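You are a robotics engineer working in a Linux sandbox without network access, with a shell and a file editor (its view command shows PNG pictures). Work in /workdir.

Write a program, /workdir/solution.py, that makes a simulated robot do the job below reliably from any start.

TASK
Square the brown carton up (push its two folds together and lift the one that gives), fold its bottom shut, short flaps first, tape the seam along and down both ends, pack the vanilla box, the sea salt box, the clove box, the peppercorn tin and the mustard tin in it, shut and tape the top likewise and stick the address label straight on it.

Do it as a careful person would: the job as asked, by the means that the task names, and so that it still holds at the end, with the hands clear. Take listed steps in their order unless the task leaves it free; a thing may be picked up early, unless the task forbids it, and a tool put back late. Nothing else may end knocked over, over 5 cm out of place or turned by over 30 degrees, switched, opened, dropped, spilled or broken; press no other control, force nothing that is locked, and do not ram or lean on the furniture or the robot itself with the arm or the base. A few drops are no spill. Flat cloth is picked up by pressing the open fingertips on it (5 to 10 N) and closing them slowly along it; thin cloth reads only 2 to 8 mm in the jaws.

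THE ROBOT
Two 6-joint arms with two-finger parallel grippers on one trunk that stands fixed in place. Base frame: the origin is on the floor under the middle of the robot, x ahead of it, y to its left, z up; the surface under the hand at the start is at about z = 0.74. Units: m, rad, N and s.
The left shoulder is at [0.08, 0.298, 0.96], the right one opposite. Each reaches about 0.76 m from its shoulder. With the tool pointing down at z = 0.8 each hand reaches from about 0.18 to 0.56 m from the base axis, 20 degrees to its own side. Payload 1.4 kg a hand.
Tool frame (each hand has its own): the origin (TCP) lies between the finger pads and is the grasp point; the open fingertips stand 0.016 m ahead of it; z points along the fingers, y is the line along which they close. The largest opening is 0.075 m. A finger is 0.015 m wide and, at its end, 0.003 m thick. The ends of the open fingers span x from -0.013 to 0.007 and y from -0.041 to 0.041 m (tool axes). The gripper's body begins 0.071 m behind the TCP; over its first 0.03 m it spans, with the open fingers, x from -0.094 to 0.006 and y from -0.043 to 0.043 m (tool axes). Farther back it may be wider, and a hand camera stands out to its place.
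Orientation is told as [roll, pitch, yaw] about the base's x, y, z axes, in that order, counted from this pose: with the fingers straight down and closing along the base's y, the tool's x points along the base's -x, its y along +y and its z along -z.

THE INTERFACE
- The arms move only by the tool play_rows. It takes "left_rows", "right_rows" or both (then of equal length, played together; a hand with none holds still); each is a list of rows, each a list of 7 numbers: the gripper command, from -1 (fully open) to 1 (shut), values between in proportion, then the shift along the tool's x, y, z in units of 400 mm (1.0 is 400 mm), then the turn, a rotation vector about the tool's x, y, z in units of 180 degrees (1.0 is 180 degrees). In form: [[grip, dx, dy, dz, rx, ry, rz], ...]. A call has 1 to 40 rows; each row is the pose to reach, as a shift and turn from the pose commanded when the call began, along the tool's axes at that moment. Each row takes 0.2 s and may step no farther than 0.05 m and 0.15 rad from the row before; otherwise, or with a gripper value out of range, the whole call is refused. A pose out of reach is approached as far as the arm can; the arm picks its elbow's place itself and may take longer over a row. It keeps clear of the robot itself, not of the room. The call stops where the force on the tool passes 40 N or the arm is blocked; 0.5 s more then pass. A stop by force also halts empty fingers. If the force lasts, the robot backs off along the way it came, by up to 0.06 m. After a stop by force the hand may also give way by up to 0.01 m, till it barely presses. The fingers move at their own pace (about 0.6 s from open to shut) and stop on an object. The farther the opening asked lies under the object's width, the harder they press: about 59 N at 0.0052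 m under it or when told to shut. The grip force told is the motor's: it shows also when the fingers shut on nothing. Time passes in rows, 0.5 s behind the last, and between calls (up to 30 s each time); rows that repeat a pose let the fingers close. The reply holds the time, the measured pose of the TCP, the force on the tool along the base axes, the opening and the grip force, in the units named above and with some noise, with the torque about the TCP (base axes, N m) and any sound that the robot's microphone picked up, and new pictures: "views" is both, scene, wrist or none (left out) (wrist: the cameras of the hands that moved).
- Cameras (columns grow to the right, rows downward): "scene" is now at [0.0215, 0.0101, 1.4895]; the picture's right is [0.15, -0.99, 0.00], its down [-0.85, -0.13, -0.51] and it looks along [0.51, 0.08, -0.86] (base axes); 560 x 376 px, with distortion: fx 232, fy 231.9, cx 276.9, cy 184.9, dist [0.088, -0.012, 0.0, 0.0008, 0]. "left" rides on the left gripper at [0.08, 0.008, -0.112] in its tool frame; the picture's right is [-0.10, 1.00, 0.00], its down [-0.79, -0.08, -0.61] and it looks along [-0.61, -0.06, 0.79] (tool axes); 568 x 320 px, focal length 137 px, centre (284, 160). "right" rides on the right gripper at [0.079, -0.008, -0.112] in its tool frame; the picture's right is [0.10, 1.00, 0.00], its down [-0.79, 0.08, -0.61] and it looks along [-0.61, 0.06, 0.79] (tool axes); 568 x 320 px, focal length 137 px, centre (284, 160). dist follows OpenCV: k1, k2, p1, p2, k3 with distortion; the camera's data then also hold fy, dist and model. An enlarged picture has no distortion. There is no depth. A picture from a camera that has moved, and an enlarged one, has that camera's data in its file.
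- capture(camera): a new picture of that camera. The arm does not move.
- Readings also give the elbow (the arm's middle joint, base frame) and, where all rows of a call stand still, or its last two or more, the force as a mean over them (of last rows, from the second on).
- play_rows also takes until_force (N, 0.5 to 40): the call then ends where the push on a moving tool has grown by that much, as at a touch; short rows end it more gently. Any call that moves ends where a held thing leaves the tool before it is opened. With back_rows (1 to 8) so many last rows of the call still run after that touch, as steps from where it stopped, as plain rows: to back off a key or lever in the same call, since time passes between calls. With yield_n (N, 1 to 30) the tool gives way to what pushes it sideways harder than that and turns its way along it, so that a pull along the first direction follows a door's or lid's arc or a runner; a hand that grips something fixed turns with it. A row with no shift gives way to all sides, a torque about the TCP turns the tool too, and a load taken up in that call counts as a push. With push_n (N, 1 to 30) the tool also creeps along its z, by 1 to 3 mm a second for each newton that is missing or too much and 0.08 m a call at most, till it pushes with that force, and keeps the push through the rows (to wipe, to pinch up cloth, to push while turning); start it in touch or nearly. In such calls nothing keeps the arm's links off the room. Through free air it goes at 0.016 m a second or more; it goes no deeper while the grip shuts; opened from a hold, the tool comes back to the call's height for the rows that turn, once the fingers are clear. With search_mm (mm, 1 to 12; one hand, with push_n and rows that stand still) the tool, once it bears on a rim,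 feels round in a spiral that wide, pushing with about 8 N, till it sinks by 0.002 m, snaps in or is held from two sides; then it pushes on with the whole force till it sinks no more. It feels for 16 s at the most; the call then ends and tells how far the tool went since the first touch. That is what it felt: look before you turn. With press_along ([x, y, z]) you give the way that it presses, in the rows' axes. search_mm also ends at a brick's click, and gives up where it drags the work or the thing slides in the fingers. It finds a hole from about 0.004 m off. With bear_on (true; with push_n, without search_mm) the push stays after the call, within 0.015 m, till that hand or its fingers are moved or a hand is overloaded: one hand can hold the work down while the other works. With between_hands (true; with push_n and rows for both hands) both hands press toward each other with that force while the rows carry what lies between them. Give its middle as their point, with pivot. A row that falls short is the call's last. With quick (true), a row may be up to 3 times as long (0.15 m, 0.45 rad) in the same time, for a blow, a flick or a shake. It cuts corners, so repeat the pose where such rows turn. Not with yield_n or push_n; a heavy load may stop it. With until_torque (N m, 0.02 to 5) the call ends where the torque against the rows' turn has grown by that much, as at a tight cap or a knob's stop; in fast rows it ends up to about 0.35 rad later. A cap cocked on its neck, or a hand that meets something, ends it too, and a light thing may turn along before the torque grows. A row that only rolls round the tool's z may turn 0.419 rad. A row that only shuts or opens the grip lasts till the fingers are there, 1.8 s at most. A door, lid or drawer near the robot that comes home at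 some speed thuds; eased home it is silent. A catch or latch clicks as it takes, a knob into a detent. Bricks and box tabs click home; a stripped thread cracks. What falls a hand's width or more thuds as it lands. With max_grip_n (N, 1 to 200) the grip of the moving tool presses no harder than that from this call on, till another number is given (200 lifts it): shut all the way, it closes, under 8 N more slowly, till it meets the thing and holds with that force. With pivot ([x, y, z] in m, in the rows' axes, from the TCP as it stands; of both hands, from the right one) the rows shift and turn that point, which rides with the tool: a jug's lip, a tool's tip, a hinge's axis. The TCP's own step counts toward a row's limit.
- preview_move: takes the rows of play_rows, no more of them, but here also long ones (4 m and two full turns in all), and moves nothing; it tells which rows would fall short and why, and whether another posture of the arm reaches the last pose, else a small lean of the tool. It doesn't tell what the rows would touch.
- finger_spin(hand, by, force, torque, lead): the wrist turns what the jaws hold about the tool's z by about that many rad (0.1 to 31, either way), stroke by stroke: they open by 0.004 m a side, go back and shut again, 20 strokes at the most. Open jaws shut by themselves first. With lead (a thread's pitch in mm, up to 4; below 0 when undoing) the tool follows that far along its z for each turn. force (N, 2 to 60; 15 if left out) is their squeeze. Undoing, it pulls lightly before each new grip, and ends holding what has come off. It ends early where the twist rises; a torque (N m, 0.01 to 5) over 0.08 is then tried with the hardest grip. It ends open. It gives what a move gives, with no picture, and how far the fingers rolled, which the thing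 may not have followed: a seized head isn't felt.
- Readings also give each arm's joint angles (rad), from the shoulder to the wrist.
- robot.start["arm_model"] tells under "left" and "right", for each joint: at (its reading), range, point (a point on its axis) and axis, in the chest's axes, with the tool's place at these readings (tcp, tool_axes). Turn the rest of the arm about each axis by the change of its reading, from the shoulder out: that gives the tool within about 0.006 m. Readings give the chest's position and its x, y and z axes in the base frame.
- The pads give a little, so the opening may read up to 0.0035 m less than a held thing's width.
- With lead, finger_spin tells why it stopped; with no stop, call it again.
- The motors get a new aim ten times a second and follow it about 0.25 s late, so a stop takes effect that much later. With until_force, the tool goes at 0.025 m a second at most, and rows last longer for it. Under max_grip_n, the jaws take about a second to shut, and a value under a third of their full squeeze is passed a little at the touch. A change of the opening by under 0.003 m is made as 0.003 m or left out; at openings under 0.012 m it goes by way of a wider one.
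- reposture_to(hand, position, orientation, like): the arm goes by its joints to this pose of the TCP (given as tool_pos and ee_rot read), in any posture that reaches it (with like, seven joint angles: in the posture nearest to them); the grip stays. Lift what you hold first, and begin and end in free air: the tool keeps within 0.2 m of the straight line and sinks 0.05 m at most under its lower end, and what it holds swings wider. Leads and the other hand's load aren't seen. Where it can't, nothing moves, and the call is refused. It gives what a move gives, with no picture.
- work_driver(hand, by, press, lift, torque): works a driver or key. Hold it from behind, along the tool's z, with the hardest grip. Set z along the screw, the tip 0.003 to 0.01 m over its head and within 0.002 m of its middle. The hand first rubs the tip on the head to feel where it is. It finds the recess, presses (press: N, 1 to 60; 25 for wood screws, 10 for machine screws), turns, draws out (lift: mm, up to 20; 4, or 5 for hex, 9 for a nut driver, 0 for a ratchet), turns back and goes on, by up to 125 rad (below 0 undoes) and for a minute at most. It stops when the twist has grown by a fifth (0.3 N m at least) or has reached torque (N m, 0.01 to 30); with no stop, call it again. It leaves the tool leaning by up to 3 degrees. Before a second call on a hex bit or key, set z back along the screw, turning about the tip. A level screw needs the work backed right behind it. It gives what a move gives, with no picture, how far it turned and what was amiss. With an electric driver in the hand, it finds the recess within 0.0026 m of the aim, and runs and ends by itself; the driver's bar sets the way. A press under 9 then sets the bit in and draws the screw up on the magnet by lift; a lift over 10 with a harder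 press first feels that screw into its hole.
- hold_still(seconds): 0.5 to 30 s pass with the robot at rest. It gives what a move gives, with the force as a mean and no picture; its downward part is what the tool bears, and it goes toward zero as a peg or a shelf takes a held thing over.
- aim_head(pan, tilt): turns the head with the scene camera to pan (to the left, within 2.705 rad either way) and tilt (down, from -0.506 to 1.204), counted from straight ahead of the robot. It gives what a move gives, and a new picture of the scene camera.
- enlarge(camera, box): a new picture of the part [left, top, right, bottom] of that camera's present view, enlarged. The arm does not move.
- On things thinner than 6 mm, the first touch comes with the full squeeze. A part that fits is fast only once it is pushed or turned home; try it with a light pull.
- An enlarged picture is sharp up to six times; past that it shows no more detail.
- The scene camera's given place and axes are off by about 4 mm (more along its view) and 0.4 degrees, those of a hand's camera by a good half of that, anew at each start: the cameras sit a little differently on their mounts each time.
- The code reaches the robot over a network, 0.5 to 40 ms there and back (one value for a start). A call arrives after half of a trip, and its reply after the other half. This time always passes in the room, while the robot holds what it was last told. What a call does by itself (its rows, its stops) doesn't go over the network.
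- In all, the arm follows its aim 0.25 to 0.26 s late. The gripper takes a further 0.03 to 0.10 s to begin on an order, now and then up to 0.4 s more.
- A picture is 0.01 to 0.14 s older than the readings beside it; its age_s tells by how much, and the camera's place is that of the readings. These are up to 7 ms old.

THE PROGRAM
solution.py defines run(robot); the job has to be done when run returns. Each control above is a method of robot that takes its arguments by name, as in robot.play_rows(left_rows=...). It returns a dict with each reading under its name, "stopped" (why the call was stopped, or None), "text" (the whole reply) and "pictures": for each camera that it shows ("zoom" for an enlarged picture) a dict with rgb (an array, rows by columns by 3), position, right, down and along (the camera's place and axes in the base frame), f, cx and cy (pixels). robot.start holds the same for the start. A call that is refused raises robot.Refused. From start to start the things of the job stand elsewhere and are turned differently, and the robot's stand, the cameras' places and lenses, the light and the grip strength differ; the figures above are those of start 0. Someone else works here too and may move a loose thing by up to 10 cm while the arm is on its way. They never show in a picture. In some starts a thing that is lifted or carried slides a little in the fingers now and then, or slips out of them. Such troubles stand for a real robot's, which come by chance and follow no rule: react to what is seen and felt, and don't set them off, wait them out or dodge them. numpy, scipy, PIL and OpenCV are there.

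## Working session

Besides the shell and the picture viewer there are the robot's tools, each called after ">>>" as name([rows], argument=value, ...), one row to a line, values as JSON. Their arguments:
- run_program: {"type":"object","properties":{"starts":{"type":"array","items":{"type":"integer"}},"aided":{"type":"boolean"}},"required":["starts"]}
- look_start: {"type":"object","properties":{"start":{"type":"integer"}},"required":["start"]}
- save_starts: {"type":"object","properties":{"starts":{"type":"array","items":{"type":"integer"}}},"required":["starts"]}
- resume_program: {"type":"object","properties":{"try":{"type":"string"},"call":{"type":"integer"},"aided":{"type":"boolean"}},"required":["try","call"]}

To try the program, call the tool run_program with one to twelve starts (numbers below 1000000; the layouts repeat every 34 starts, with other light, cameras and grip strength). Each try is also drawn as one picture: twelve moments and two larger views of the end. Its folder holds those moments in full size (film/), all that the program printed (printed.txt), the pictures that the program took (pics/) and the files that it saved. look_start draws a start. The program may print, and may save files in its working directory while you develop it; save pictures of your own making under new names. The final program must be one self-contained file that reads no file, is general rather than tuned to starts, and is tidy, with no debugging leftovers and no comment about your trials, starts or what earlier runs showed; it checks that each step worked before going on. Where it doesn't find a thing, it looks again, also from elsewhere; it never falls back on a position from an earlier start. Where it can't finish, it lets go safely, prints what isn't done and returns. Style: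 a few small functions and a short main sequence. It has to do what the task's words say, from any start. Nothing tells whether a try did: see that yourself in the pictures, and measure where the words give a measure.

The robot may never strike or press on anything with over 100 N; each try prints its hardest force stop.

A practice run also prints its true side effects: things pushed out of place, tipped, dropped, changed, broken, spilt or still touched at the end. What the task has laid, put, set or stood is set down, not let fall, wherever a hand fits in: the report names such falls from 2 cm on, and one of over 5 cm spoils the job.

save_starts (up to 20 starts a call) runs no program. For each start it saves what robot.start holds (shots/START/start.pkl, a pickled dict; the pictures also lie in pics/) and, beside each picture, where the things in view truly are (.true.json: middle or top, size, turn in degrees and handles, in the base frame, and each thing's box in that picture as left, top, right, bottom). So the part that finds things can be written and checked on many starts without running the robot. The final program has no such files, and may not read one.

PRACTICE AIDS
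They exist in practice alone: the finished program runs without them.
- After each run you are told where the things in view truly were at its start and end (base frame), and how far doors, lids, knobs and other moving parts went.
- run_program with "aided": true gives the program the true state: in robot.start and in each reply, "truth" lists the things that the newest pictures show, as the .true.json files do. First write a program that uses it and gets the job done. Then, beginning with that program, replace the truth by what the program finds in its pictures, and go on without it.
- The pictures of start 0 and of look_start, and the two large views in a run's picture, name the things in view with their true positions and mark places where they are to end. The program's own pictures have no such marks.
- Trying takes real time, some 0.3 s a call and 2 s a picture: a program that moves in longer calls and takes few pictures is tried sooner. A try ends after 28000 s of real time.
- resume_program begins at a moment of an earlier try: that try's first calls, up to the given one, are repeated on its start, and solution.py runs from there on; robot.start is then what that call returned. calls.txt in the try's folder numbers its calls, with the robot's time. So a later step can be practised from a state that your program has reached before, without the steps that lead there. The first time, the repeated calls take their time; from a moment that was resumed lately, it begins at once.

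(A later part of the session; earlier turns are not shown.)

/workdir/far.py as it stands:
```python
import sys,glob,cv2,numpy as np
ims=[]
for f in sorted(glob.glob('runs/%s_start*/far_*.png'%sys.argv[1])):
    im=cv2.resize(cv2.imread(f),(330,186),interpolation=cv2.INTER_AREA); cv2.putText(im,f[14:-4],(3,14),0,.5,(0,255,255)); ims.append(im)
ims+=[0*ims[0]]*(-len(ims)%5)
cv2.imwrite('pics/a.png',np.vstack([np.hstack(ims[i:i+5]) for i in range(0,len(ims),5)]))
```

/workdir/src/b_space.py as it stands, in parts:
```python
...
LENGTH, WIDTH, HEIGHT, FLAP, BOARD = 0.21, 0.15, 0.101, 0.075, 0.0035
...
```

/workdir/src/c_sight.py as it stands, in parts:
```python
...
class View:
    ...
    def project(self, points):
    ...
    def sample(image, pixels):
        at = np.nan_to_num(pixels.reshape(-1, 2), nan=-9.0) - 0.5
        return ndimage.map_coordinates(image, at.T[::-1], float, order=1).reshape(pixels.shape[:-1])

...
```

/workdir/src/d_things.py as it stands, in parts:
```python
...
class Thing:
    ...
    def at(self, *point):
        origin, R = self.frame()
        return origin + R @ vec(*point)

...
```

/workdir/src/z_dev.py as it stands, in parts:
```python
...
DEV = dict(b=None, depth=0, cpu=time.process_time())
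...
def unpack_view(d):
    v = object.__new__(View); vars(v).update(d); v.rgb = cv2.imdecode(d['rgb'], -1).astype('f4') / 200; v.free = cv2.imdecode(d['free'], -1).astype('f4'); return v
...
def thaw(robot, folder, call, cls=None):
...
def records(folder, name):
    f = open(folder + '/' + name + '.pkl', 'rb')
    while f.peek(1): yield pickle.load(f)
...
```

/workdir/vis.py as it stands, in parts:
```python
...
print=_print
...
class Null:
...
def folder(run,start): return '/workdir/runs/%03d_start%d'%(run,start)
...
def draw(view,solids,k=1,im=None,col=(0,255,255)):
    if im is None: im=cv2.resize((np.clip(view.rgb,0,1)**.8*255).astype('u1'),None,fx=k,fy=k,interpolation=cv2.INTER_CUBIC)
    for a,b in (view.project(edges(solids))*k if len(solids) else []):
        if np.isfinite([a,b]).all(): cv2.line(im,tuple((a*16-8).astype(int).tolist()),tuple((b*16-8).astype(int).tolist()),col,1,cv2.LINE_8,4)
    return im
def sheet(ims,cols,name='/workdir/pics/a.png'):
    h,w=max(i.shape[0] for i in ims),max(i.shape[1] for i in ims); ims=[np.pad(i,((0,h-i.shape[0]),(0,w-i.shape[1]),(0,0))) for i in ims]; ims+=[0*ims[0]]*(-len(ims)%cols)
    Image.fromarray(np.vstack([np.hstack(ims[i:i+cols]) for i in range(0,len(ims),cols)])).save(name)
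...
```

```bash
cd /workdir && cat src/g_items.py src/i_flaps.py
```

```text
# ---------------------------------------------------------------- the goods

class Grip:
    """How a hand holds one of the goods: the tool's axes and place in the frame of that thing."""

    def __init__(self, hand, thing, side, lean, back=0.0):
        self.hand, self.thing, self.side, self.width = hand, thing, side, thing.size[1 - side // 90]
        self.axes, self.place = attitude(side, lean), max(thing.size[2] - 0.008, 0.023) * Z - back * thing.size * rz(side)[:, 0]
        self.opening = min(OPEN, self.width + 0.03)

    def best(self, places, axes, opening, boxes, cost):
        """Of some paths of the tool, the best one: its score and its waypoints."""
        self.hand.tip = np.zeros(3)
        axes = np.broadcast_to(axes, places.shape + (3,))
        between = np.concatenate([places, (places[:, 1:] + places[:, :-1]) / 2], 1), np.concatenate([axes, axes[:, 1:]], 1)
        score = rate(self.hand, *between, opening, boxes) - cost
        return score.max(), [way(p, R) for p, R in zip(places[score.argmax()], axes[score.argmax()])]

    def taking(self, boxes, slack=(0,)):
        """The way down to the thing and up with it; the jaws may meet it askew by the angles in slack."""
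        thing = self.thing
        g = grid(range(0, 360, 15) if thing.round else (0, 180), [0] if thing.round else slack, slack)
        frames = rz(thing.place[2] + g[:, 0])
        axes = rz(g[:, 1]) @ frames @ turn(rz(self.side) @ X, g[:, 2] * DEG) @ self.axes
        down = thing.frame()[0] + frames @ self.place + 0.01 * np.abs(np.sin(g[:, 2:] * DEG)) * Z
        farther = inverse(self.hand.base, down + 0.015 * unit(down - self.hand.base), axes, self.hand.offset)[1]
        cost = ((g[:, 1:] / 16) ** 2).sum(1) + 50 * max(0, self.width - 0.054) + 10 * np.maximum(-farther, 0)
        return self.best(np.stack([down + 0.03 * Z - 0.04 * axes[..., 2], down, down + 0.05 * Z], 1), axes[:, None], self.opening, boxes, cost)

    def setting(self, spots, worth, boxes, toward):
        """The way down to one of some spots on the table, if possible with the thing's length toward a point."""
        g = grid(range(len(spots)), range(0, 360, 20))
        spots, worth, frames = spots[g[:, 0].astype(int)], worth[g[:, 0].astype(int)], rz(g[:, 1])
        askew = wrap(g[:, 1] - np.arctan2(*(spots - toward).T[1::-1]) / DEG, 180) * (not self.thing.round)
        down = spots + frames @ self.place
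        return self.best(np.stack([down + 0.05 * Z, down], 1), (frames @ self.axes)[:, None], self.width + 0.02, boxes, (askew / 50) ** 2 - worth)

    def stowing(self, carton, boxes):
        """The way down into the carton, over its floor to the thing's slot and down, and a first step back."""
        thing, height = self.thing, vec(1, 0.7, 0.4, 0.15, 0.055, 0.05, 0, 0.15)
        g = grid((-100, -90, -80, 80, 90, 100) if thing.round else (-90, 90), (-12, -6, 0, 6, 12), range(-18, 19, 6), (0, 15, 30))
        frames = carton.frame()[1] @ rx(g[:, 1]) @ ry(g[:, 2]) @ rz(g[:, 0])
        floor = np.array([carton.at(*xy, 0.006 - HEIGHT / 2) for xy in [thing.entry] * 5 + [thing.slot] * 3])
        middles = floor + ((np.abs(frames[:, 2]) @ thing.size / 2)[:, None] + 0.19 * height)[..., None] * Z
        frames = turn(unit(np.cross(floor[0] - self.hand.base, Z)), g[:, 3:] * height ** 2 * DEG) @ frames[:, None]
        places = middles + frames @ (self.place - thing.size[2] / 2 * Z)
        boxes = [box for box in boxes if box[2] > TABLE + 0.012]
        return self.best(places, frames @ self.axes, self.width + 0.008, boxes, ((g[:, 1:3] / 25) ** 2).sum(1) + g[:, 3] / 200)

    def frame(self, p, R):
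        """Where the thing is when the tool is at a pose."""
        return p - R @ self.axes.T @ self.place, R @ self.axes.T

    def holds(self):
        return abs(self.hand.width - self.width) < 0.007


def pick(bench, grip, points):
    """Take one of the goods, after a last look at where it stands."""
    hand, thing, before = grip.hand, grip.thing, grip.thing.place
    bench.approach({hand: dict(points[0], opening=grip.opening)})
    if not bench.sight(hand, thing):
        raise Failed('the %s is not where it was' % thing.name)
    shift, twist = vec(*(thing.place - before)[:2], 0), rz((thing.place - before)[2] * (not thing.round))
    above, down, up = (way(point['p'] + shift, twist @ point['R']) for point in points)
    bench.move({hand: [above, down]}, 0.08)
    if hand.lag() < 0.014:
        bench.move({hand: way(opening=SHUT, rows=6)}, max_grip_n=16)
    if not grip.holds() or hand.opening:
        bench.move({hand: [way(opening=grip.opening, rows=3), above]}, 0.1)
        raise Failed('the hand did not get the %s' % thing.name)
    corners = grid(*[(-0.5, 0, 0.5)] * 3) * thing.size + thing.size[2] / 2 * Z
    hand.load = np.column_stack([(corners - grip.place) @ grip.axes, np.full(27, 0.002)])
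    bench.held[hand] = grip
    bench.move({hand: up}, 0.1)


def lay(bench, grip, down, opening, back):
    """Set what a hand holds down at a waypoint, let go and draw back."""
    hand = grip.hand
    bench.move({hand: dict(down, push=-1.5 * Z)}, 0.07)
    if not grip.holds():
        raise Failed('the %s slipped from the hand' % grip.thing.name)
    origin, R = grip.frame(*hand.pose())
    grip.thing.place = vec(*origin[:2], np.arctan2(R[1, 0], R[0, 0]) / DEG)
    hand.load = np.zeros((0, 4))
    del bench.held[hand]
    bench.move({hand: [way(opening=opening, push=np.zeros(3), rows=4)] + back}, 0.12)


def free_spots(bench, hand, thing, zone):
    """Places on the table for a thing, clear of the others and handy for packing, and what each is worth."""
    spots = grid(np.arange(0.22, 0.7, 0.02), np.arange(-0.2, 0.7, 0.02), [TABLE])
    radius = 0.006 + 0.42 * np.linalg.norm(thing.size[:2])
    apart = lambda boxes: np.min([distance(spots + 0.005 * Z, box) for box in boxes], 0) - radius
    room, reach = apart(bench.boxes(thing)[1:]), np.linalg.norm((spots - bench.left.base)[:, :2], axis=1)
    worth = 30 * np.minimum(room, 0.045) - 60 * np.clip(0.02 - apart(zone), 0, 0.1) - 15 * np.maximum(np.abs(reach - 0.34) - 0.08, 0) - 1.35
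    worth -= 25 * np.maximum(0.33 - spots[:, 0], 0)
    good = (room > 0.012) & (bench.inside(spots) > radius + 0.01) & (np.linalg.norm((spots - hand.base)[:, :2], axis=1) < 0.68)
    best = np.flatnonzero(good)[np.argsort(-worth[good])[:60:3]]
    return spots[best], worth[best]


def shift(bench, thing, zone):
    """Move one of the goods to a better place on the table, out of a zone."""
    boxes, plans = bench.boxes(thing), []
    for hand in bench.hands:
        spots, worth = free_spots(bench, hand, thing, zone)
        for side, lean, back in itertools.product((0, 90) if 0.055 < thing.size[0] < 0.07 else [0], (0, 10, 20, 30, 40, 50, 55, 60, -40), (0, -0.15) if thing.round else (0, 0.3, -0.3)):
            grip = Grip(hand, thing, side, lean, back)
            score, taking = grip.taking(boxes, range(-30, 31, 10))
            if len(spots) and score > max([-15] + [plan[0] - 3 for plan in plans]):
                more, setting = grip.setting(spots, worth, boxes, bench.left.base)
                plans.append((score + more - abs(lean) / 100 - 3 * abs(back) - thing.round * abs(back) * 10, grip, taking, setting))
    score, grip, taking, setting = max(plans, key=lambda plan: plan[0], default=(-99,) * 4)
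    if score < -20:
        raise Failed('no hand can move the ' + thing.name)
    if np.linalg.norm(setting[1]['p'] - taking[1]['p']) < 0.015:
        return
    bench.park(bench.hands[grip.hand is bench.left], wide=True)
    pick(bench, grip, taking)
    bench.approach({grip.hand: setting[0]}, boxes)
    lay(bench, grip, setting[1], grip.width + 0.02, setting[:1])


def plan_packing(bench, thing, carton):
    """The best grip that takes a thing from the table into a carton: how far it falls short of the ideal, the grip and the way to the thing."""
    boxes, plans = bench.boxes(thing, bench.carton) + carton.boxes(), []
    for lean in (-20, -10, 0, 5, 10, 15, 20, 30, 40, 50):
        grip = Grip(bench.left, thing, 0, lean)
        plans.append((grip.stowing(carton, carton.boxes())[0], grip, *grip.taking(boxes)))
    ideal = max(plan[0] for plan in plans) + 1.5
    return min(((ideal - stowing - min(score, 1.5), grip, taking) for stowing, grip, score, taking in plans), key=lambda plan: plan[0])


def make_room(bench, zone):
    """Move the goods that stand in a zone, or where they could not be packed from."""
    ready = bench.carton.but(place=bench.site, shear=90.0, standing=True, low=np.full(4, 90.0), high=vec(0, -30, 0, -30))
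    for thing in sorted(bench.items, key=lambda thing: -thing.place[1]):
        for _ in range(2):
            near = min(distance(thing.solids()[0], box).min() for box in zone) < 0.005
            if not near and plan_packing(bench, thing, ready)[0] < 1.0:
                break
            insist(bench, shift, thing, zone)


def in_fingers(bench, grip):
    """Correct a grip by how the thing shows between the fingers."""
    def slid(numbers):
        other = copy.copy(grip)
        other.axes, other.place = grip.axes @ ry(numbers[2]), grip.place + grip.axes @ vec(numbers[0], 0, numbers[1])
        return other

    def model(numbers):
        origin, R = slid(numbers).frame(*grip.hand.pose())
        return [(view, [origin + form(box) @ R.T for form, box in grip.thing.parts])]

    view = bench.glance(grip.hand)
    image = view.closed(grip.thing.colour(view).astype(np.float32), grip.hand.pose()[0], 0.008)
    numbers, met = match(model, [image], np.zeros(3), vec(0.006, 0.004, 6), (0.014, 0.01, 0.006, 0.004, 0.004))
    return slid(numbers) if met[0] > 0.5 else grip


def stow(bench, grip, path):
    """Lower what a hand holds into its slot or, where it lands on something there, a little beside it."""
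    hand = grip.hand
    for aside in 0.012 * np.array([0 * X, -Y, Y, -X, X]):
        points = [way(point['p'] + aside, point['R']) for point in path]
        bench.move({hand: points[1:6]}, 0.07)
        if hand.pose()[0][2] < points[5]['p'][2] + 0.012:
            bench.settle(hand)
            return lay(bench, grip, points[6], grip.width + 0.008, points[7:] + points[2::-1])
    bench.move({hand: points[2::-1]}, 0.07)
    raise Failed('the %s finds no room in the carton' % grip.thing.name)


def pack(bench, thing):
    """Put one of the goods into the open carton."""
    if thing in bench.packed:
        return
    carton = bench.see_carton()
    if plan_packing(bench, thing, carton)[0] > 1.6:
        shift(bench, thing, [site_zone(bench)])
    shortfall, grip, taking = plan_packing(bench, thing, carton)
    if shortfall > 10:
        raise Failed('no grip takes the %s into the carton' % thing.name)
    boxes = bench.boxes(thing)
    pick(bench, grip, taking)
    bench.approach({grip.hand: grip.stowing(carton, boxes)[1][0]}, boxes)
    grip = bench.held[grip.hand] = in_fingers(bench, grip)
    stow(bench, grip, grip.stowing(carton, boxes)[1])
    bench.packed.append(thing)


# ---------------------------------------------------------------- the flaps

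FAR, LEFT, NEAR, RIGHT = range(4)


def short_wall(hand):
    return LEFT if hand.sign > 0 else RIGHT


def flap_angle(carton, wall, point):
    """How far a high flap is bent in if a point lies on its outer face."""
    hinge, inward = carton.flap(wall, 0, 0.003, 0)
    return wrap(np.arctan2((point - hinge) @ inward, (point - hinge)[2]) / DEG - 60) + 60


def spread_flaps(bench, walls, depth, seconds):
    """Bend two opposite flaps outward, one with each hand."""
    carton, routes, F = bench.carton, {}, bench.carton.frame()[1]
    for hand, wall in zip(bench.hands, walls):
        hand.tip, short = vec(0, 0, 0.016), wall == short_wall(hand)
        axes, aside = (F @ attitude(0, 25), 0) if short else (F @ attitude(-90 * hand.sign, 45), 0.028 * hand.sign * F @ Y)
        inside = carton.flap(wall, carton.high[wall], -0.028)[0] + aside
        points = [way(inside + 0.035 * Z, axes), way(inside, axes)]
        for angle in np.linspace(carton.high[wall], -depth, 9):
            place, inward = carton.flap(wall, angle, -0.006)
            points.append(way(place + aside, axes, push=inward * np.clip(angle / 15, -3, 0)))
        freedom = (range(-30, 31, 15), (-10, 0, 10), carton.place[1]) if short else ((-10, 0, 10), (0, 4))
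        routes[hand] = suited(hand, points, SHUT, fixtures(bench), *freedom)
    bench.approach({hand: dict(route[0], opening=SHUT) for hand, route in routes.items()})
    bench.move({hand: route[1:] for hand, route in routes.items()}, 0.06)
    bench.wait(seconds)
    bench.move({hand: [way(point['p'], push=np.zeros(3)) for point in route[:2:-1] + route[:1]] for hand, route in routes.items()}, 0.1)
    carton.high[list(walls)] = 4 - 0.58 * depth


def spread_short_flaps(bench):
    """Bend the short flaps outward, to let the hand in."""
    steer(bench, bench.site)
    spread_flaps(bench, (LEFT, RIGHT), 62, 10)
    if bench.see_carton(flaps=12).high[[LEFT, RIGHT]].max() > -15:
        raise Failed('the short flaps did not stay spread')


def short_flap_route(bench, hand, depth):
    """Waypoints on which a hand folds its short flap: one in front of it, then twenty to the depth."""
    carton, wall, points = bench.carton, short_wall(hand), []
    hand.tip, first = vec(0, 0, 0.016), min(carton.high[wall], 70)
    for angle, off in [(first, 0.025), *[(angle, 0.004) for angle in np.linspace(first, depth, 20)]]:
        place, inward = carton.flap(wall, angle, off, 0.058)
        lean = np.interp(angle, [-30, 10, 90, 130, 150], [58, 45, 40, 32, 27])
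        points.append(way(place, carton.frame()[1] @ attitude(-90 * hand.sign, lean), push=inward * np.clip(angle / 35, 0, 3.5)))
    return suited(hand, points, 0.03, fixtures(bench), (-10, 0, 10), (0, 5))


def fold_short_flaps(bench, depth, seconds):
    """Bend both short flaps well past level and hold them there, so that they spring back to about level.
    If they catch on the ends of the long flaps, bend those outward."""
    carton = bench.carton
    if carton.braced():
        steer(bench, bench.site)
    else:
        roll_over(bench, True)
    routes = {hand: short_flap_route(bench, hand, depth) for hand in bench.hands}
    bent = lambda: vec(*(flap_angle(carton, short_wall(hand), hand.pose()[0]) for hand in routes))
    bench.approach({hand: dict(route[0], opening=0.03) for hand, route in routes.items()})
    bench.move({hand: route[1:13] for hand, route in routes.items()}, 0.08)
    if bent().min() < 22:
        carton.high[[LEFT, RIGHT]] += 0.6 * np.maximum(bent() - carton.high[[LEFT, RIGHT]] - 15, 0)
        bench.move({hand: [way(point['p'], point['R'], push=np.zeros(3)) for point in route[6::-2]] for hand, route in routes.items()}, 0.1)
        bench.see_carton(flaps=15)
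        spread_flaps(bench, (FAR, NEAR), 24, 3)
        raise Failed('the short flaps caught on the long ones')
    bench.move({hand: route[13:-2] for hand, route in routes.items()}, 0.08)
    bench.track({hand: route[-2:] + route[-1:] for hand, route in routes.items()}, 3.0)
    reached = bent().min()
    bench.wait(seconds)
    bench.move({hand: [way(point['p'], point['R'], push=np.zeros(3)) for point in route[:8:-2]] + [way(carton.at(0, 0.07 * hand.sign, 0.15))]
                for hand, route in routes.items()}, 0.1)
    carton.high[[LEFT, RIGHT]] = 0.63 * reached - 4
    if reached < depth - 20:
        raise Failed('the short flaps did not go in')


def see_long_flaps(bench):
    """Look how far the long flaps are bent in, whatever was last done to them."""
    _, left, _, right = bench.carton.high
    doubts = [vec(far, left, near, right) for far, near in ((0, 0), (15, 0), (15, 15), (54, 0), (54, 25), (54, 54))]
    return bench.see_carton(flaps=8, doubts=doubts).high[[FAR, NEAR]]


def long_flap_route(bench, hand):
    """Waypoints on which a hand folds its long flap: one in front of it, then one every 8.5 degrees from 5 to 90.
    It pushes level while the carton stands on its flaps, and well downward once it stands on its bottom."""
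    carton, points, firm = bench.carton, [], bench.carton.low.min() > 60
    hand.tip, wall = FINGERTIP, FAR if hand is bench.left else NEAR
    opening = SHUT if wall == FAR else OPEN
    for i, angle in enumerate([min(carton.high[wall], 0), *np.linspace(5, 90, 11)]):
        off = 0.03 if i == 0 else np.interp(angle, [0, 45, 90], [0.008, 0.004, 0.002]) if wall == FAR else 0.003
        place, inward = carton.flap(wall, angle, off, np.interp(angle, [0, 30, 90], [0.062, 0.064, 0.056]) + firm * (0.003 if wall == FAR else -0.005))
        push = 1.1 * carton.flap(wall, min(angle + 25, 90), 0)[1] if firm else inward * vec(1, 1, min(1, angle / 60))
        if wall == FAR:
            axes = attitude(-87, 59 + firm * np.interp(angle, [50, 90], [13, 0]))
        else:
            axes = carton.frame()[1] @ attitude(0, np.interp(angle, [10, 55], [48, 60]))
        points.append(way(place, axes, push=np.clip(angle / 4, 0, 5) * push, opening=opening))
    return suited(hand, points, opening, fixtures(bench), range(-12, 13, 6) if wall == FAR else [0], range(-10, 11, 5))


def pressed_shut(bench, hand, force):
    """Press a long flap down, and feel that it lies level."""
    bench.move({hand: way(push=-force * Z)})
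    if hand.pose()[0][2] > bench.carton.at(0, 0, HEIGHT / 2 + 0.016)[2] or hand.lag() > 0.03:
        raise Failed('a long flap did not close')
    bench.carton.high[FAR if hand is bench.left else NEAR] = 54


def fold_together(bench, routes):
    """Fold both long flaps at once, which does not push the carton sideways."""
    bench.approach({hand: route[0] for hand, route in routes.items()})
    bench.track({hand: route[1:] for hand, route in routes.items()}, give_up=0.03)
    bench.move({hand: way(push=-6.5 * Z) for hand in routes})


def cover_short_flaps(bench, routes):
    """Fold the far flap halfway while the open right hand keeps the short flaps down, and follow the carton if it slides.
    That hand goes down nearly upright to pass the near flap's edge, and then leans back from the left one."""
    (left, right), carton = bench.hands, bench.carton
    F, far = carton.frame()[1], routes[left]
    over = lambda z, lean, force=0, x=-0.032: way(carton.at(x, 0, 0.05 + z), F @ attitude(0, lean), push=-force * Z)
    plug = suited(right, [over(0.06, 14), over(0.018, 14), over(-0.012, 14, 5), over(-0.012, 14, 5), over(-0.012, 27, 5),
                          over(0.02, 27), over(0.04, 27), over(0.1, 27, x=-0.05)], OPEN, fixtures(bench), [0], (0, 3, 6))
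    bench.approach({right: dict(plug[0], opening=OPEN), left: far[0]})
    bench.move({right: plug[1]}, 0.06)
    bench.track({right: plug[2:5]}, 6.0, np.diag([0, 0, 1.0]))
    if right.pose()[0][2] > plug[4]['p'][2] + 0.011:
        raise Failed('the short flaps do not go down')
    bench.track({left: far[1:8]}, 6.0, np.diag([1.0, 1, 0]), 0.03)
    for _ in range(3):
        if left.pose()[0][2] > far[7]['p'][2] + 0.001:
            carton.place = carton.place - 0.008 * F @ X
            for point in plug + far + routes[right]:
                point['p'] = point['p'] - 0.008 * F @ X
            bench.move({left: way(far[7]['p'], push=left.push - F @ X), right: way(plug[4]['p'])})
    bench.move({left: way(left.pose()[0], push=F @ vec(-2.5, 0, -5))})
    bench.move({right: plug[5:] + [way(carton.at(-0.11, 0, 0.16), routes[right][0]['R']), routes[right][0]]}, 0.09)
    bench.settle(right)


def fold_in_turn(bench, routes):
    """Fold the far flap, and then the near one while the left hand holds the carton down."""
    (left, right), covered = bench.hands, bench.carton.high[FAR] > 40
    if covered:
        bench.approach({hand: route[0] for hand, route in routes.items()})
    else:
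        cover_short_flaps(bench, routes)
    bench.track({left: routes[left][1 if covered else 8:]}, give_up=0.03)
    pressed_shut(bench, left, 11)
    bench.track({right: routes[right][1:]}, give_up=0.03)


def fold_long_flaps(bench):
    """Fold both long flaps over the short ones, and hold them till their creases have set."""
    carton = steer(bench, bench.slant)
    routes = {hand: long_flap_route(bench, hand) for hand in bench.hands[::-1]}
    try:
        (fold_in_turn if carton.low.min() > 60 else fold_together)(bench, routes)
        for hand in routes:
            pressed_shut(bench, hand, 6.5)
        bench.wait(30)
    finally:
        bench.move({hand: [way(hand.pose()[0], push=np.zeros(3))] + [way(point['p']) for point in route[-2:5:-2] if point['p'][2] > hand.pose()[0][2]]
                    + [way(carton.at(0.07 * hand.sign, 0, 0.15))] for hand, route in routes.items()}, 0.1)
        angles = see_long_flaps(bench)
    if angles.min() < 35:
        raise Failed('the long flaps sprang open')


def shut_flaps(bench, depth, seconds):
    """Fold the short flaps, unless the long ones already stand over them, and then the long ones."""
    if bench.carton.high[[FAR, NEAR]].max() < 10:
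        fold_short_flaps(bench, depth, seconds)
    fold_long_flaps(bench)
```

```bash
cd /workdir && cat q5.py q6.py; python far.py 066; cp -r src old/src_066b
```

```text
from vis import *
def cast(view):
    pixels = view.project(ground(vec(0.35, -0.6), vec(0.9, 0.6))[::3, ::3]).reshape(-1, 2)
    colours = np.stack([view.sample(view.rgb[..., k], pixels) for k in range(3)], -1)[view.sample(view.free, pixels) > 0.99] + 0.01
    colours = colours[colours.max(1) <= np.median(colours.max(1))]
    return np.median(colours / colours.mean(1, keepdims=True), 0)
def hue(v,t):
    m=(v.paint(t.solids())*v.free)>0; hsv=cv2.cvtColor(v.rgb,cv2.COLOR_RGB2HSV)[m]; hsv=hsv[hsv[:,1]>.4]; return np.percentile(hsv[:,0],[20,50,80]).round() if len(hsv) else None
for f in sorted(glob.glob('runs/066_*')+glob.glob('runs/064_*')):
    V_=[(n,k,pv,st) for n,k,pv,st in records(f,'views') if k=='glance']; C=[cast(unpack_view(x[2])) for x in V_[:14]]
    first=[i for i,x in enumerate(V_) if x[0]<42][-12:]; C=[cast(unpack_view(V_[i][2])) for i in first]; L,R=np.median(C[:6],0),np.median(C[6:],0)
    out=''
    ns=[int(l.split()[0][1:]) for l in open(f+'/log.txt') if 'sight' in l and 'must' in l]
    for n,k,pv,st in V_:
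        if ns and n==ns[-1]:
            b=DEV['b']=thaw(Null(),f,st); v=unpack_view(pv); t=b.items[4]; out='%s'%hue(v,t); m0=t.fit(v,t.image(v,t.place),t.place)[1]; v.rgb=(v.rgb/L).astype('f4'); out+=' -> %s met %.2f %.2f'%(hue(v,t),m0,t.fit(v,t.image(v,t.place),t.place)[1])
    print(f[5:],b.cast.round(2),'L',L.round(2),np.std(C[:6],0).max().round(2),'R',R.round(2),out)
from vis import *
exec(open('q5.py').read().split('def hue')[0])
for f in sorted(glob.glob('runs/066_*')):
    V_=[(n,k,pv,st) for n,k,pv,st in records(f,'views') if k=='glance' and n<42][-12:]; C=[cast(unpack_view(x[2])) for x in V_]
    c=thaw(Null(),f,V_[0][3]).cast; b=thaw(Null(),f,0); out=[]
    for h,ref in zip(b.hands,(C[:6],C[6:])):
        v=b.unhidden(b.eyes[h.side].carried((np.zeros(3),np.eye(3)),h.told(h.q))); out+=[(cast(v)/c/np.median(ref,0)).round(2)]
    print(f[5:],*out)
```

View /workdir/pics/a.png

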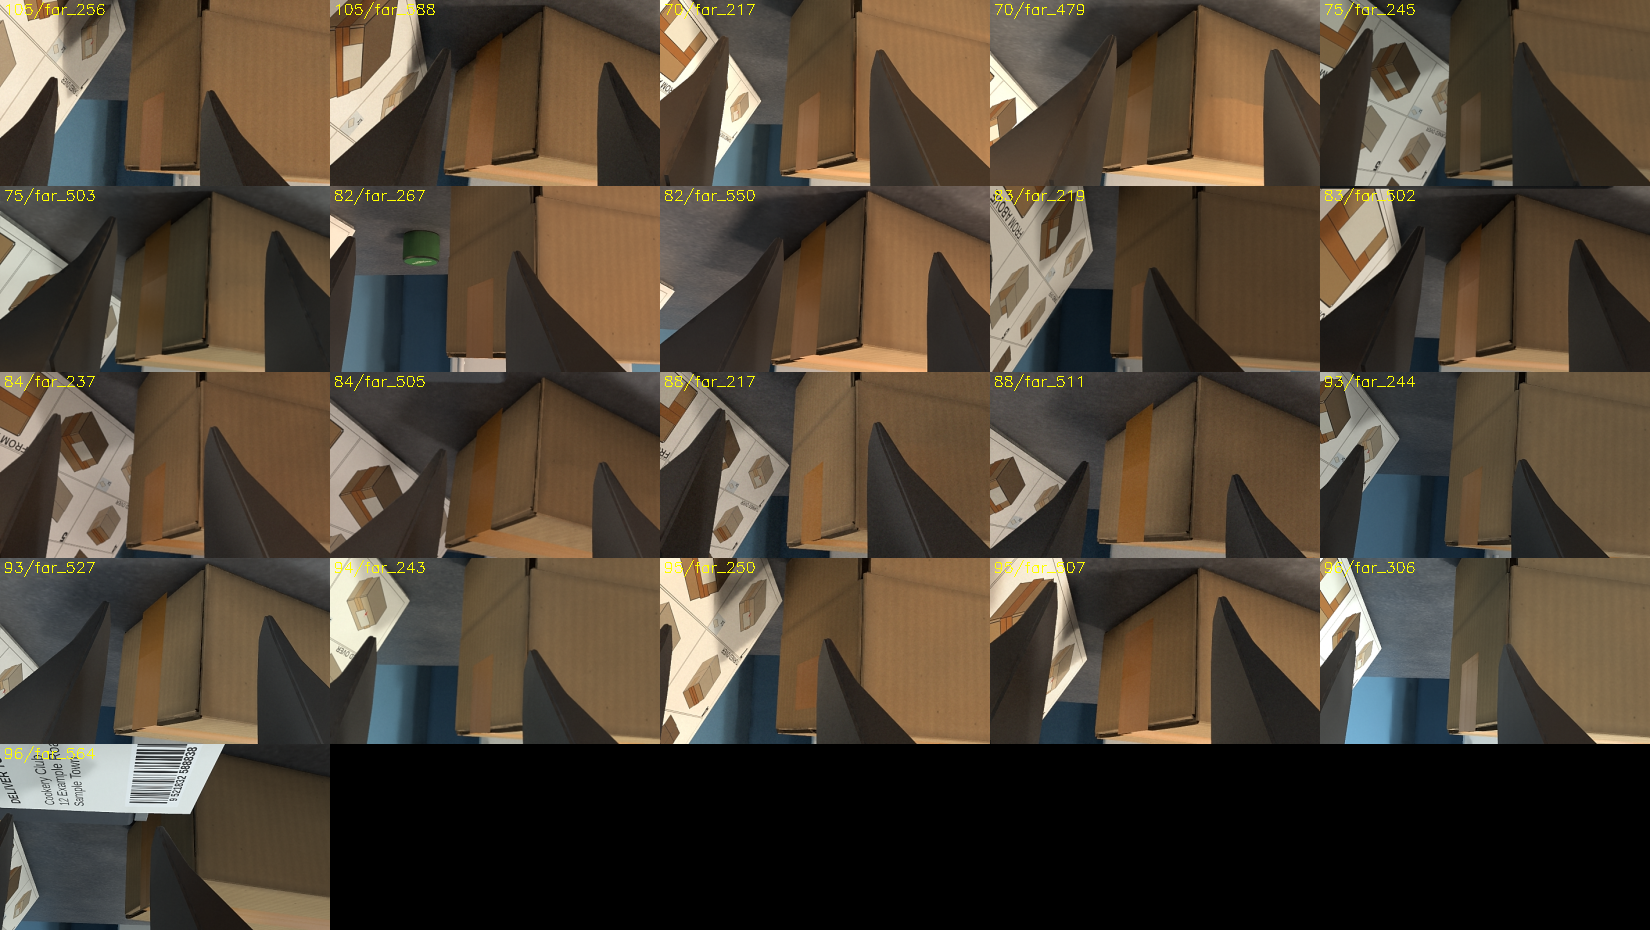

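```bash
cd /workdir && cat > q8.py <<'E'
from vis import *
ims=[]
for run,start,nn in ((66,96,253),):
    f=folder(run,start)
    for n,k,pv,st in records(f,'views'):
        if k=='zoom' and abs(n-nn)<3:
            b=DEV['b']=thaw(Null(),f,st); v=unpack_view(pv); c=b.carton; top=HEIGHT/2+BOARD
            line = [(y, top) for y in np.linspace(-0.09, 0.095, 12)] + [(LENGTH / 2 + BOARD, top - down) for down in (0.018, 0.026, 0.034)]
            depth = cv2.cvtColor(cv2.GaussianBlur(v.rgb, (0, 0), 1.5), cv2.COLOR_RGB2HSV)[..., 1]
            px=v.project(np.array([[c.at(x, y, z) for x in (-0.055, 0.055, -0.008, 0.008)] for y, z in line]))
            a=v.sample(depth,px); print(n,(a[:, 2:].max(1) - a[:, :2].min(1)).round(2))
            im=draw(v,[],1.4)
            for p in px.reshape(-1,2): cv2.circle(im,tuple((p*1.4).astype(int).tolist()),2,(0,255,255),-1)
            ims.append(im)
sheet(ims,2)
E
python q8.py; grep -n "#24[0-9]\|#25[0-9]" runs/066_start96/log.txt | cut -c1-220
```

```text
252 [ 0.31  0.31  0.32  0.32  0.32  0.32  0.32  0.32  0.33  0.32  0.33  0.32  0.01  0.01 -0.  ]
253 [0.31 0.31 0.32 0.31 0.32 0.32 0.32 0.32 0.32 0.32 0.33 0.34 0.17 0.01 0.  ]
136:   #241 618s heard: snap
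137:   #243 624s end finish_strip TRUE[ 0.467 -0.021  0.866] y68.4 up-z tilt0 sh91.9 bot 90,93,90,93 top ?,?,1,?
138:  #243 624s lay_gun [ 0.52 -0.4  50.  ] 0.12
139:   #248 639s end lay_gun TRUE[ 0.467 -0.021  0.866] y68.4 up-z tilt0 sh91.9 bot 90,93,90,93 top ?,?,1,?
140:  #252 649s carton [ 0.465 -0.019 68.429] sh87.6 high [90. 90. 90. 90.] met0.91  TRUE[ 0.467 -0.02   0.866] y68.3 up-z tilt0 sh91.9 bot 90,93,90,93 top 2,?,?,?
141:  #253 649s FAILED tape_seam the tape does not cover the seam
142:  #253 649s end tape_seam TRUE[ 0.467 -0.02   0.866] y68.3 up-z tilt0 sh91.9 bot 90,93,90,93 top 2,?,?,?
143: #253 649s Trying again: the tape does not cover the seam
144: #253 649s let_go False
145:  #256 652s end let_go TRUE[ 0.467 -0.02   0.866] y68.3 up-z tilt0 sh91.9 bot 90,93,90,93 top 2,?,?,?
146: #256 652s tape_seam
147:  #256 652s carry_gun tape gun [ 0.52 -0.4  50.  ]
148:   #256 652s end carry_gun TRUE[ 0.467 -0.02   0.866] y68.3 up-z tilt0 sh91.9 bot 90,93,90,93 top 2,?,?,?
149:  #257 652s carton [ 0.465 -0.019 68.429] sh87.5 high [90. 90. 90. 90.] met0.92  TRUE[ 0.467 -0.02   0.866] y68.3 up-z tilt0 sh91.9 bot 90,93,90,93 top 2,?,?,?
150:  #257 652s carton [ 0.466 -0.019 68.387] sh87.8 high [21. 90.  0. 90.] met0.68  TRUE[ 0.467 -0.02   0.866] y68.3 up-z tilt0 sh91.9 bot 90,93,90,93 top 2,?,?,?
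151:  #257 652s carton [ 0.466 -0.019 68.383] sh87.8 high [21. 90.  0. 90.] met0.68  TRUE[ 0.467 -0.02   0.866] y68.3 up-z tilt0 sh91.9 bot 90,93,90,93 top 2,?,?,?
152:  #257 652s carton [ 0.466 -0.019 68.384] sh88.1 high [21. 90. 15. 90.] met0.71  TRUE[ 0.467 -0.02   0.866] y68.3 up-z tilt0 sh91.9 bot 90,93,90,93 top 2,?,?,?
153:  #257 652s carton [ 0.466 -0.019 68.385] sh87.9 high [53. 90.  0. 90.] met0.69  TRUE[ 0.467 -0.02   0.866] y68.3 up-z tilt0 sh91.9 bot 90,93,90,93 top 2,?,?,?
154:  #257 652s carton [ 0.466 -0.019 68.4  ] sh88.1 high [53. 90. 25. 90.] met0.73  TRUE[ 0.467 -0.02   0.866] y68.3 up-z tilt0 sh91.9 bot 90,93,90,93 top 2,?,?,?
155:  #257 652s carton [ 0.466 -0.019 68.397] sh88.1 high [53. 90. 56. 90.] met0.80  TRUE[ 0.467 -0.02   0.866] y68.3 up-z tilt0 sh91.9 bot 90,93,90,93 top 2,?,?,?
156:  #257 652s steer [ 0.455 -0.01  68.   ]
157:   #258 652s carton [ 0.465 -0.019 68.443] sh87.5 high [90. 90. 90. 90.] met0.91  TRUE[ 0.467 -0.02   0.866] y68.3 up-z tilt0 sh91.9 bot 90,93,90,93 top 2,?,?,?
158:   #258 652s end steer TRUE[ 0.467 -0.02   0.866] y68.3 up-z tilt0 sh91.9 bot 90,93,90,93 top 2,?,?,?
159:  #258 652s hold_flaps 0 0.06 . 0.05 12
```

View /workdir/pics/a.png

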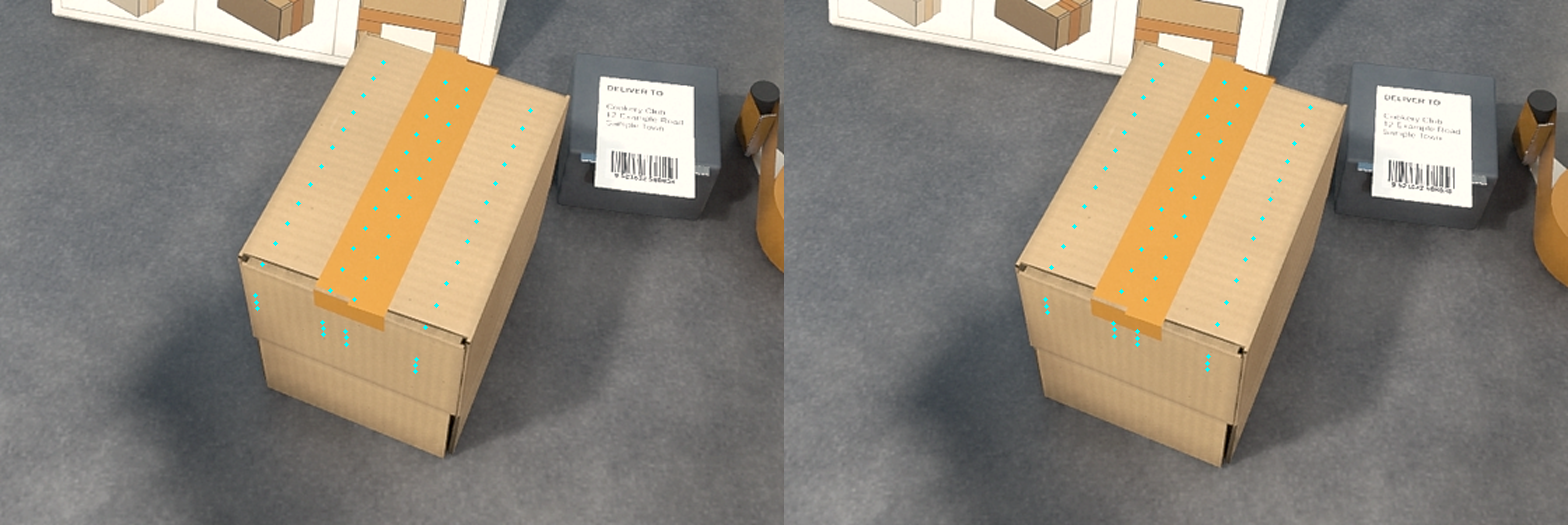

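```bash
cd /workdir && sed -n 118,137p runs/066_start96/log.txt | cut -c1-200; grep -E "^#(23[2-9]|24[0-3]) " runs/066_start96/moves.txt | cut -c1-260; cat tp.py; python tp.py 066
```

```text
  #212 560s start_strip tape gun
   #212 560s carry_gun tape gun [ 0.52 -0.4  50.  ]
    #212 560s end carry_gun TRUE[ 0.457 -0.015  0.866] y66.1 up-z tilt0 sh91.9 bot 90,93,90,93 top 2,-0,?,?
   #212 560s take_gun . 0.12
    #215 566s sight True tape(-1,-2,-0) met0.82
    #218 570s see_hold True [ 1.524  0.327 -2.155] [ 0. -0.  0.]
    #219 573s end take_gun TRUE[ 0.457 -0.015  0.866] y66.2 up-z tilt0 sh91.9 bot 90,93,90,93 top ?,-0,?,?
   #223 582s see_hold True [ 0.257  0.302 -2.194] [ 0.     1.261 -0.   ]
   #227 591s heard: rip, rip
   #230 593s heard: rip
   #231 596s heard: rip
   #232 598s heard: rip
   #232 598s end start_strip TRUE[ 0.457 -0.016  0.866] y66.1 up-z tilt0 sh91.9 bot 90,93,90,93 top ?,-0,?,?
  #233 600s hold_flaps 0.053 0.03 . 0.02 14
   #236 607s end hold_flaps TRUE[ 0.457 -0.016  0.866] y66.1 up-z tilt0 sh91.9 bot 90,93,90,93 top ?,?,1,?
  #236 607s finish_strip
   #237 613s heard: rip, rip, rip
   #238 615s heard: rip
   #241 618s heard: snap
   #243 624s end finish_strip TRUE[ 0.467 -0.021  0.866] y68.4 up-z tilt0 sh91.9 bot 90,93,90,93 top ?,?,1,?
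#232 598s 10 rows L[0.399 0.012 0.918] e[-4  2 -4] w50 R[ 0.484 -0.024  0.93 ] e[ 9 -2 -2] w22 F[-2  1 13] F[3 0 2] TRUE[ 0.457 -0.016  0.866] y66.1 up-z tilt0 sh91.9 bot 90,93,90,93 top ?,-0,?,?
#233 600s 8 rows L[0.385 0.019 0.946] e[ 1  0 -3] w50 R[ 0.484 -0.024  0.93 ] e[ 8 -2 -1] w22 F[ 0  2 -2] F[3 0 2] TRUE[ 0.457 -0.016  0.866] y66.1 up-z tilt0 sh91.9 bot 90,93,90,93 top ?,-0,?,?
#234 604s 14 rows L[0.455 0.048 0.947] e[4 2 2] w20 R[ 0.484 -0.024  0.93 ] e[ 8 -2 -1] w22 F[3 1 1] F[3 0 3] TRUE[ 0.457 -0.016  0.866] y66.1 up-z tilt0 sh91.9 bot 90,93,90,93 top ?,?,1,?
#235 605s 2 rows L[0.45  0.048 0.942] e[-1  1 -4] w20 R[ 0.483 -0.024  0.93 ] e[ 8 -2 -2] w22 F[-4  0  0] F[2 0 2] TRUE[ 0.457 -0.016  0.866] y66.1 up-z tilt0 sh91.9 bot 90,93,90,93 top ?,?,1,?
#236 607s 8 rows L[0.451 0.049 0.919] e[ 0  2 -3] w20 R[ 0.483 -0.024  0.93 ] e[ 8 -1 -2] w22 F[ 0  0 15] F[3 0 2] TRUE[ 0.457 -0.016  0.866] y66.1 up-z tilt0 sh91.9 bot 90,93,90,93 top ?,?,1,?
#237 613s 28 rows L[0.451 0.049 0.919] e[ 0  2 -3] w20 R[0.338 0.043 0.901] e[0 4 2] w22 F[-2  0 14] F[ 2 -1 -2] TRUE[ 0.457 -0.016  0.866] y66.1 up-z tilt0 sh91.9 bot 90,93,90,93 top ?,?,1,?
#238 615s 5 rows L[0.442 0.049 0.915] e[-9  3 -6] w20 R[0.352 0.035 0.905] e[5 1 5] w22 F[ 2 -1 20] F[-7  8 -5] TRUE[ 0.457 -0.016  0.866] y66.1 up-z tilt0 sh91.9 bot 90,93,90,93 top ?,?,1,?
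#239 616s 4 rows L[0.442 0.048 0.915] e[-9  2 -6] w20 R[0.354 0.039 0.881] e[ 7  5 14] w22 F[ 1 -1 19] F[-8  4 -1] TRUE[ 0.457 -0.016  0.866] y66.1 up-z tilt0 sh91.9 bot 90,93,90,93 top ?,?,1,?
#240 617s 3 rows L[0.442 0.048 0.915] e[-9  2 -6] w20 R[0.356 0.04  0.882] e[ 9  5 14] w22 F[ 2 -1 19] F[-9  3 -7] TRUE[ 0.457 -0.016  0.866] y66.2 up-z tilt0 sh91.9 bot 90,93,90,93 top ?,?,1,?
#241 618s 2 rows L[0.441 0.048 0.915] e[-10   1  -6] w20 R[0.365 0.032 0.883] e[18 -2 16] w22 F[ 1 -1 19] F[-6  4 -9] TRUE[ 0.467 -0.02   0.866] y68.4 up-z tilt0 sh91.9 bot 90,93,90,93 top ?,?,1,?
#242 620s 8 rows L[0.448 0.046 0.92 ] e[-3  0 -2] w20 R[0.322 0.05  0.881] e[2 3 1] w22 F[-2  0 10] F[ 0  0 -8] TRUE[ 0.467 -0.021  0.866] y68.4 up-z tilt0 sh91.9 bot 90,93,90,93 top ?,?,1,?
#243 624s 18 rows L[0.448 0.046 0.92 ] e[-3  0 -2] w20 R[ 0.551 -0.056  1.004] e[ 2 -1  5] w22 F[-1 -1 11] F[-4  0 -7] TRUE[ 0.467 -0.021  0.866] y68.4 up-z tilt0 sh91.9 bot 90,93,90,93 top ?,?,1,?
import sys,re,glob
from vis import *
for f in sorted(glob.glob('/workdir/runs/%s_start*'%sys.argv[1])):
    st=int(f.split('start')[-1])
    if sys.argv[2:] and str(st) not in sys.argv[2:]: continue
    S=[(n,name) for n,name,_ in records(f,'states')]; R={int(l.split()[0][1:]):l for l in open(f+'/replies.txt') if l[0]=='#'}; M={int(l.split()[0][1:]):l for l in open(f+'/moves.txt')}
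    for k,(n,name) in enumerate(S):
        if name!='start_strip': continue
        e=next((m for m,nm in S[k+1:] if nm in('hold_flaps','let_go','end')))
        f0=next((m for m,nm in S[k+1:] if nm=='finish_strip'),None); f1=next((m for m,nm in S[k+1:] if nm=='lay_gun' and f0 and m>f0),None)
        def show(a,z):
            out=[]
            for m in range(a+1,z+1):
                h=re.findall(r'heard: ([^|]*)',R.get(m,''))
                if h and m in M:
                    p=[float(x) for x in re.findall(r'R\[([^\]]*)\]',M[m])[0].split()]; ee=re.findall(r'e\[([^\]]*)\]',M[m])[1].split()
                    t=re.findall(r'TRUE\[([^\]]*)\] y([-\d.]+)',M[m])
                    q=(np.array(p)-np.array([float(x) for x in t[0][0].split()]))@rz(float(t[0][1])) if t else np.zeros(3)
                    out.append('%s(%.0f,%.0f,%.0f)'%(''.join(x.strip()[0] for x in h[0].split(',')),q[0]*1e3,q[1]*1e3,q[2]*1e3-54))
            return ' '.join(out)
        print(st,n,show(n,e),'||',show(f0,f1) if f1 and f0-e<8 else '')
105 212 rr(-5,-113,-18) r(-4,-84,12) r(-3,-73,11) rr(-5,-24,10) || rrr(-1,135,-16) r(-6,115,-16) r(-1,116,-39) r(-2,115,-40) srs(-1,115,-39)
105 544 rsr(-6,-111,-27) r(-4,-112,-11) r(-2,-86,11) r(-2,-73,9) r(2,-29,11) || rrr(-4,135,-20) r(-6,118,-19) r(-3,119,-46) srsr(-2,118,-48) sr(-6,148,-43) s(-8,-100,77)
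70 173 rr(1,-115,-23) r(5,-109,4) r(7,-82,9) r(6,-32,10) || rrr(7,135,-17) r(4,114,-16) r(7,115,-41) s(8,112,-41)
70 435 rr(-1,-113,-24) r(-1,-113,-13) r(2,-102,10) r(2,-74,9) rr(3,-29,11) || rrr(1,135,-16) r(-1,116,-15) r(0,117,-42) s(3,115,-42)
75 200 rr(2,-119,-14) r(5,-113,8) r(4,-82,12) r(-2,-26,10) || rrr(1,130,-12) r(-4,108,-18) r(-2,108,-45) srs(-2,107,-46)
75 460 rsr(0,-116,-23) r(1,-117,-13) r(4,-83,14) r(5,-71,12) r(4,-29,11) || rrr(-3,129,-21) r(-7,110,-20) rsr(-5,110,-48) s(1,-102,80)
82 223 r(-2,-113,-16) r(2,-84,11) rr(2,-30,10) || rrr(1,138,-25) r(-5,116,-23) r(-3,116,-49) s(0,115,-48)
82 504 rsr(5,-112,-24) r(5,-112,-14) r(5,-66,10) r(6,-23,11) || rrr(18,148,-12) r(-6,117,-21) r(-3,117,-49) srsr(-2,115,-50) sr(-4,147,-43) s(-8,-106,64)
83 175 rr(-3,-118,-19) r(0,-115,5) r(-0,-28,9) || rrr(-0,134,-20) r(-5,111,-16) r(-2,111,-39) s(3,110,-39)
83 456 rr(3,-117,-22) r(3,-117,-12) r(3,-108,10) r(2,-78,9) rr(3,-29,11) || rrr(8,137,-17) r(-4,112,-15) r(-2,113,-44) s(1,112,-44)
84 193 rr(-11,-109,-20) r(-10,-109,-10) r(-4,-71,10) r(-6,-22,10) || rrr(-4,138,-16) r(-11,118,-17) r(-7,118,-42) s(-6,116,-41)
84 460 rsr(-11,-108,-25) r(-10,-109,-13) r(-9,-62,12) r(-6,-50,10) r(-6,-23,11) || rrr(-11,137,-22) r(-15,119,-21) r(-12,120,-48) s(-11,117,-47)
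88 173 rr(-2,-104,-20) r(-2,-104,-10) r(1,-81,10) r(-1,-66,9) r(-1,-17,9) || rrr(6,144,-16) r(0,124,-18) r(4,123,-41) r(4,122,-43) srs(4,122,-42)
88 467 rr(-3,-102,-22) r(-3,-102,-5) r(-1,-59,10) r(-1,-47,9) r(-1,-12,11) || rrr(-1,145,-17) r(-5,126,-15) r(-2,127,-46) s(-1,124,-45)
93 200 r(-3,-118,-21) r(-3,-117,-14) r(0,-83,9) r(2,-69,8) r(4,-34,9) || rrr(-2,131,-24) r(-6,111,-22) r(-2,112,-47) s(2,111,-49)
93 483 rr(1,-117,-26) r(1,-117,-15) r(4,-79,8) rr(4,-32,10) || rrr(2,135,-20) r(-1,114,-17) r(1,115,-49) s(3,113,-48)
94 199 r(-3,-110,-16) r(0,-70,9) r(2,-59,8) r(-1,-28,9) || rrr(-2,136,-19) r(-6,116,-17) r(-3,116,-44) s(-0,116,-44)
95 206 rr(-0,-107,-21) sr(3,-75,11) r(2,-24,9) || rrr(1,139,-18) r(-4,117,-15) r(-1,118,-40) r(-0,116,-42) s(1,115,-42)
95 462 rsr(-1,-106,-25) r(-1,-106,-8) r(3,-72,11) r(3,-23,10) || rrr(-0,140,-21) r(-5,119,-19) r(-4,119,-49) s(-1,116,-48)
96 212 rr(2,-113,-18) r(7,-92,11) r(3,-76,10) r(4,-28,10) || rrr(6,133,-19) r(4,117,-15) s(11,114,-37)
96 261 rr(6,-114,-14) rr(7,-27,10) || rrr(8,133,-14) r(3,118,-12) r(5,118,-40) r(5,117,-40) s(7,116,-39)
96 520 rsr(1,-111,-25) r(-1,-112,-13) r(4,-79,10) r(5,-33,11) || rrr(-7,130,-22) r(-4,119,-21) r(-1,119,-45) s(3,117,-44)
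```

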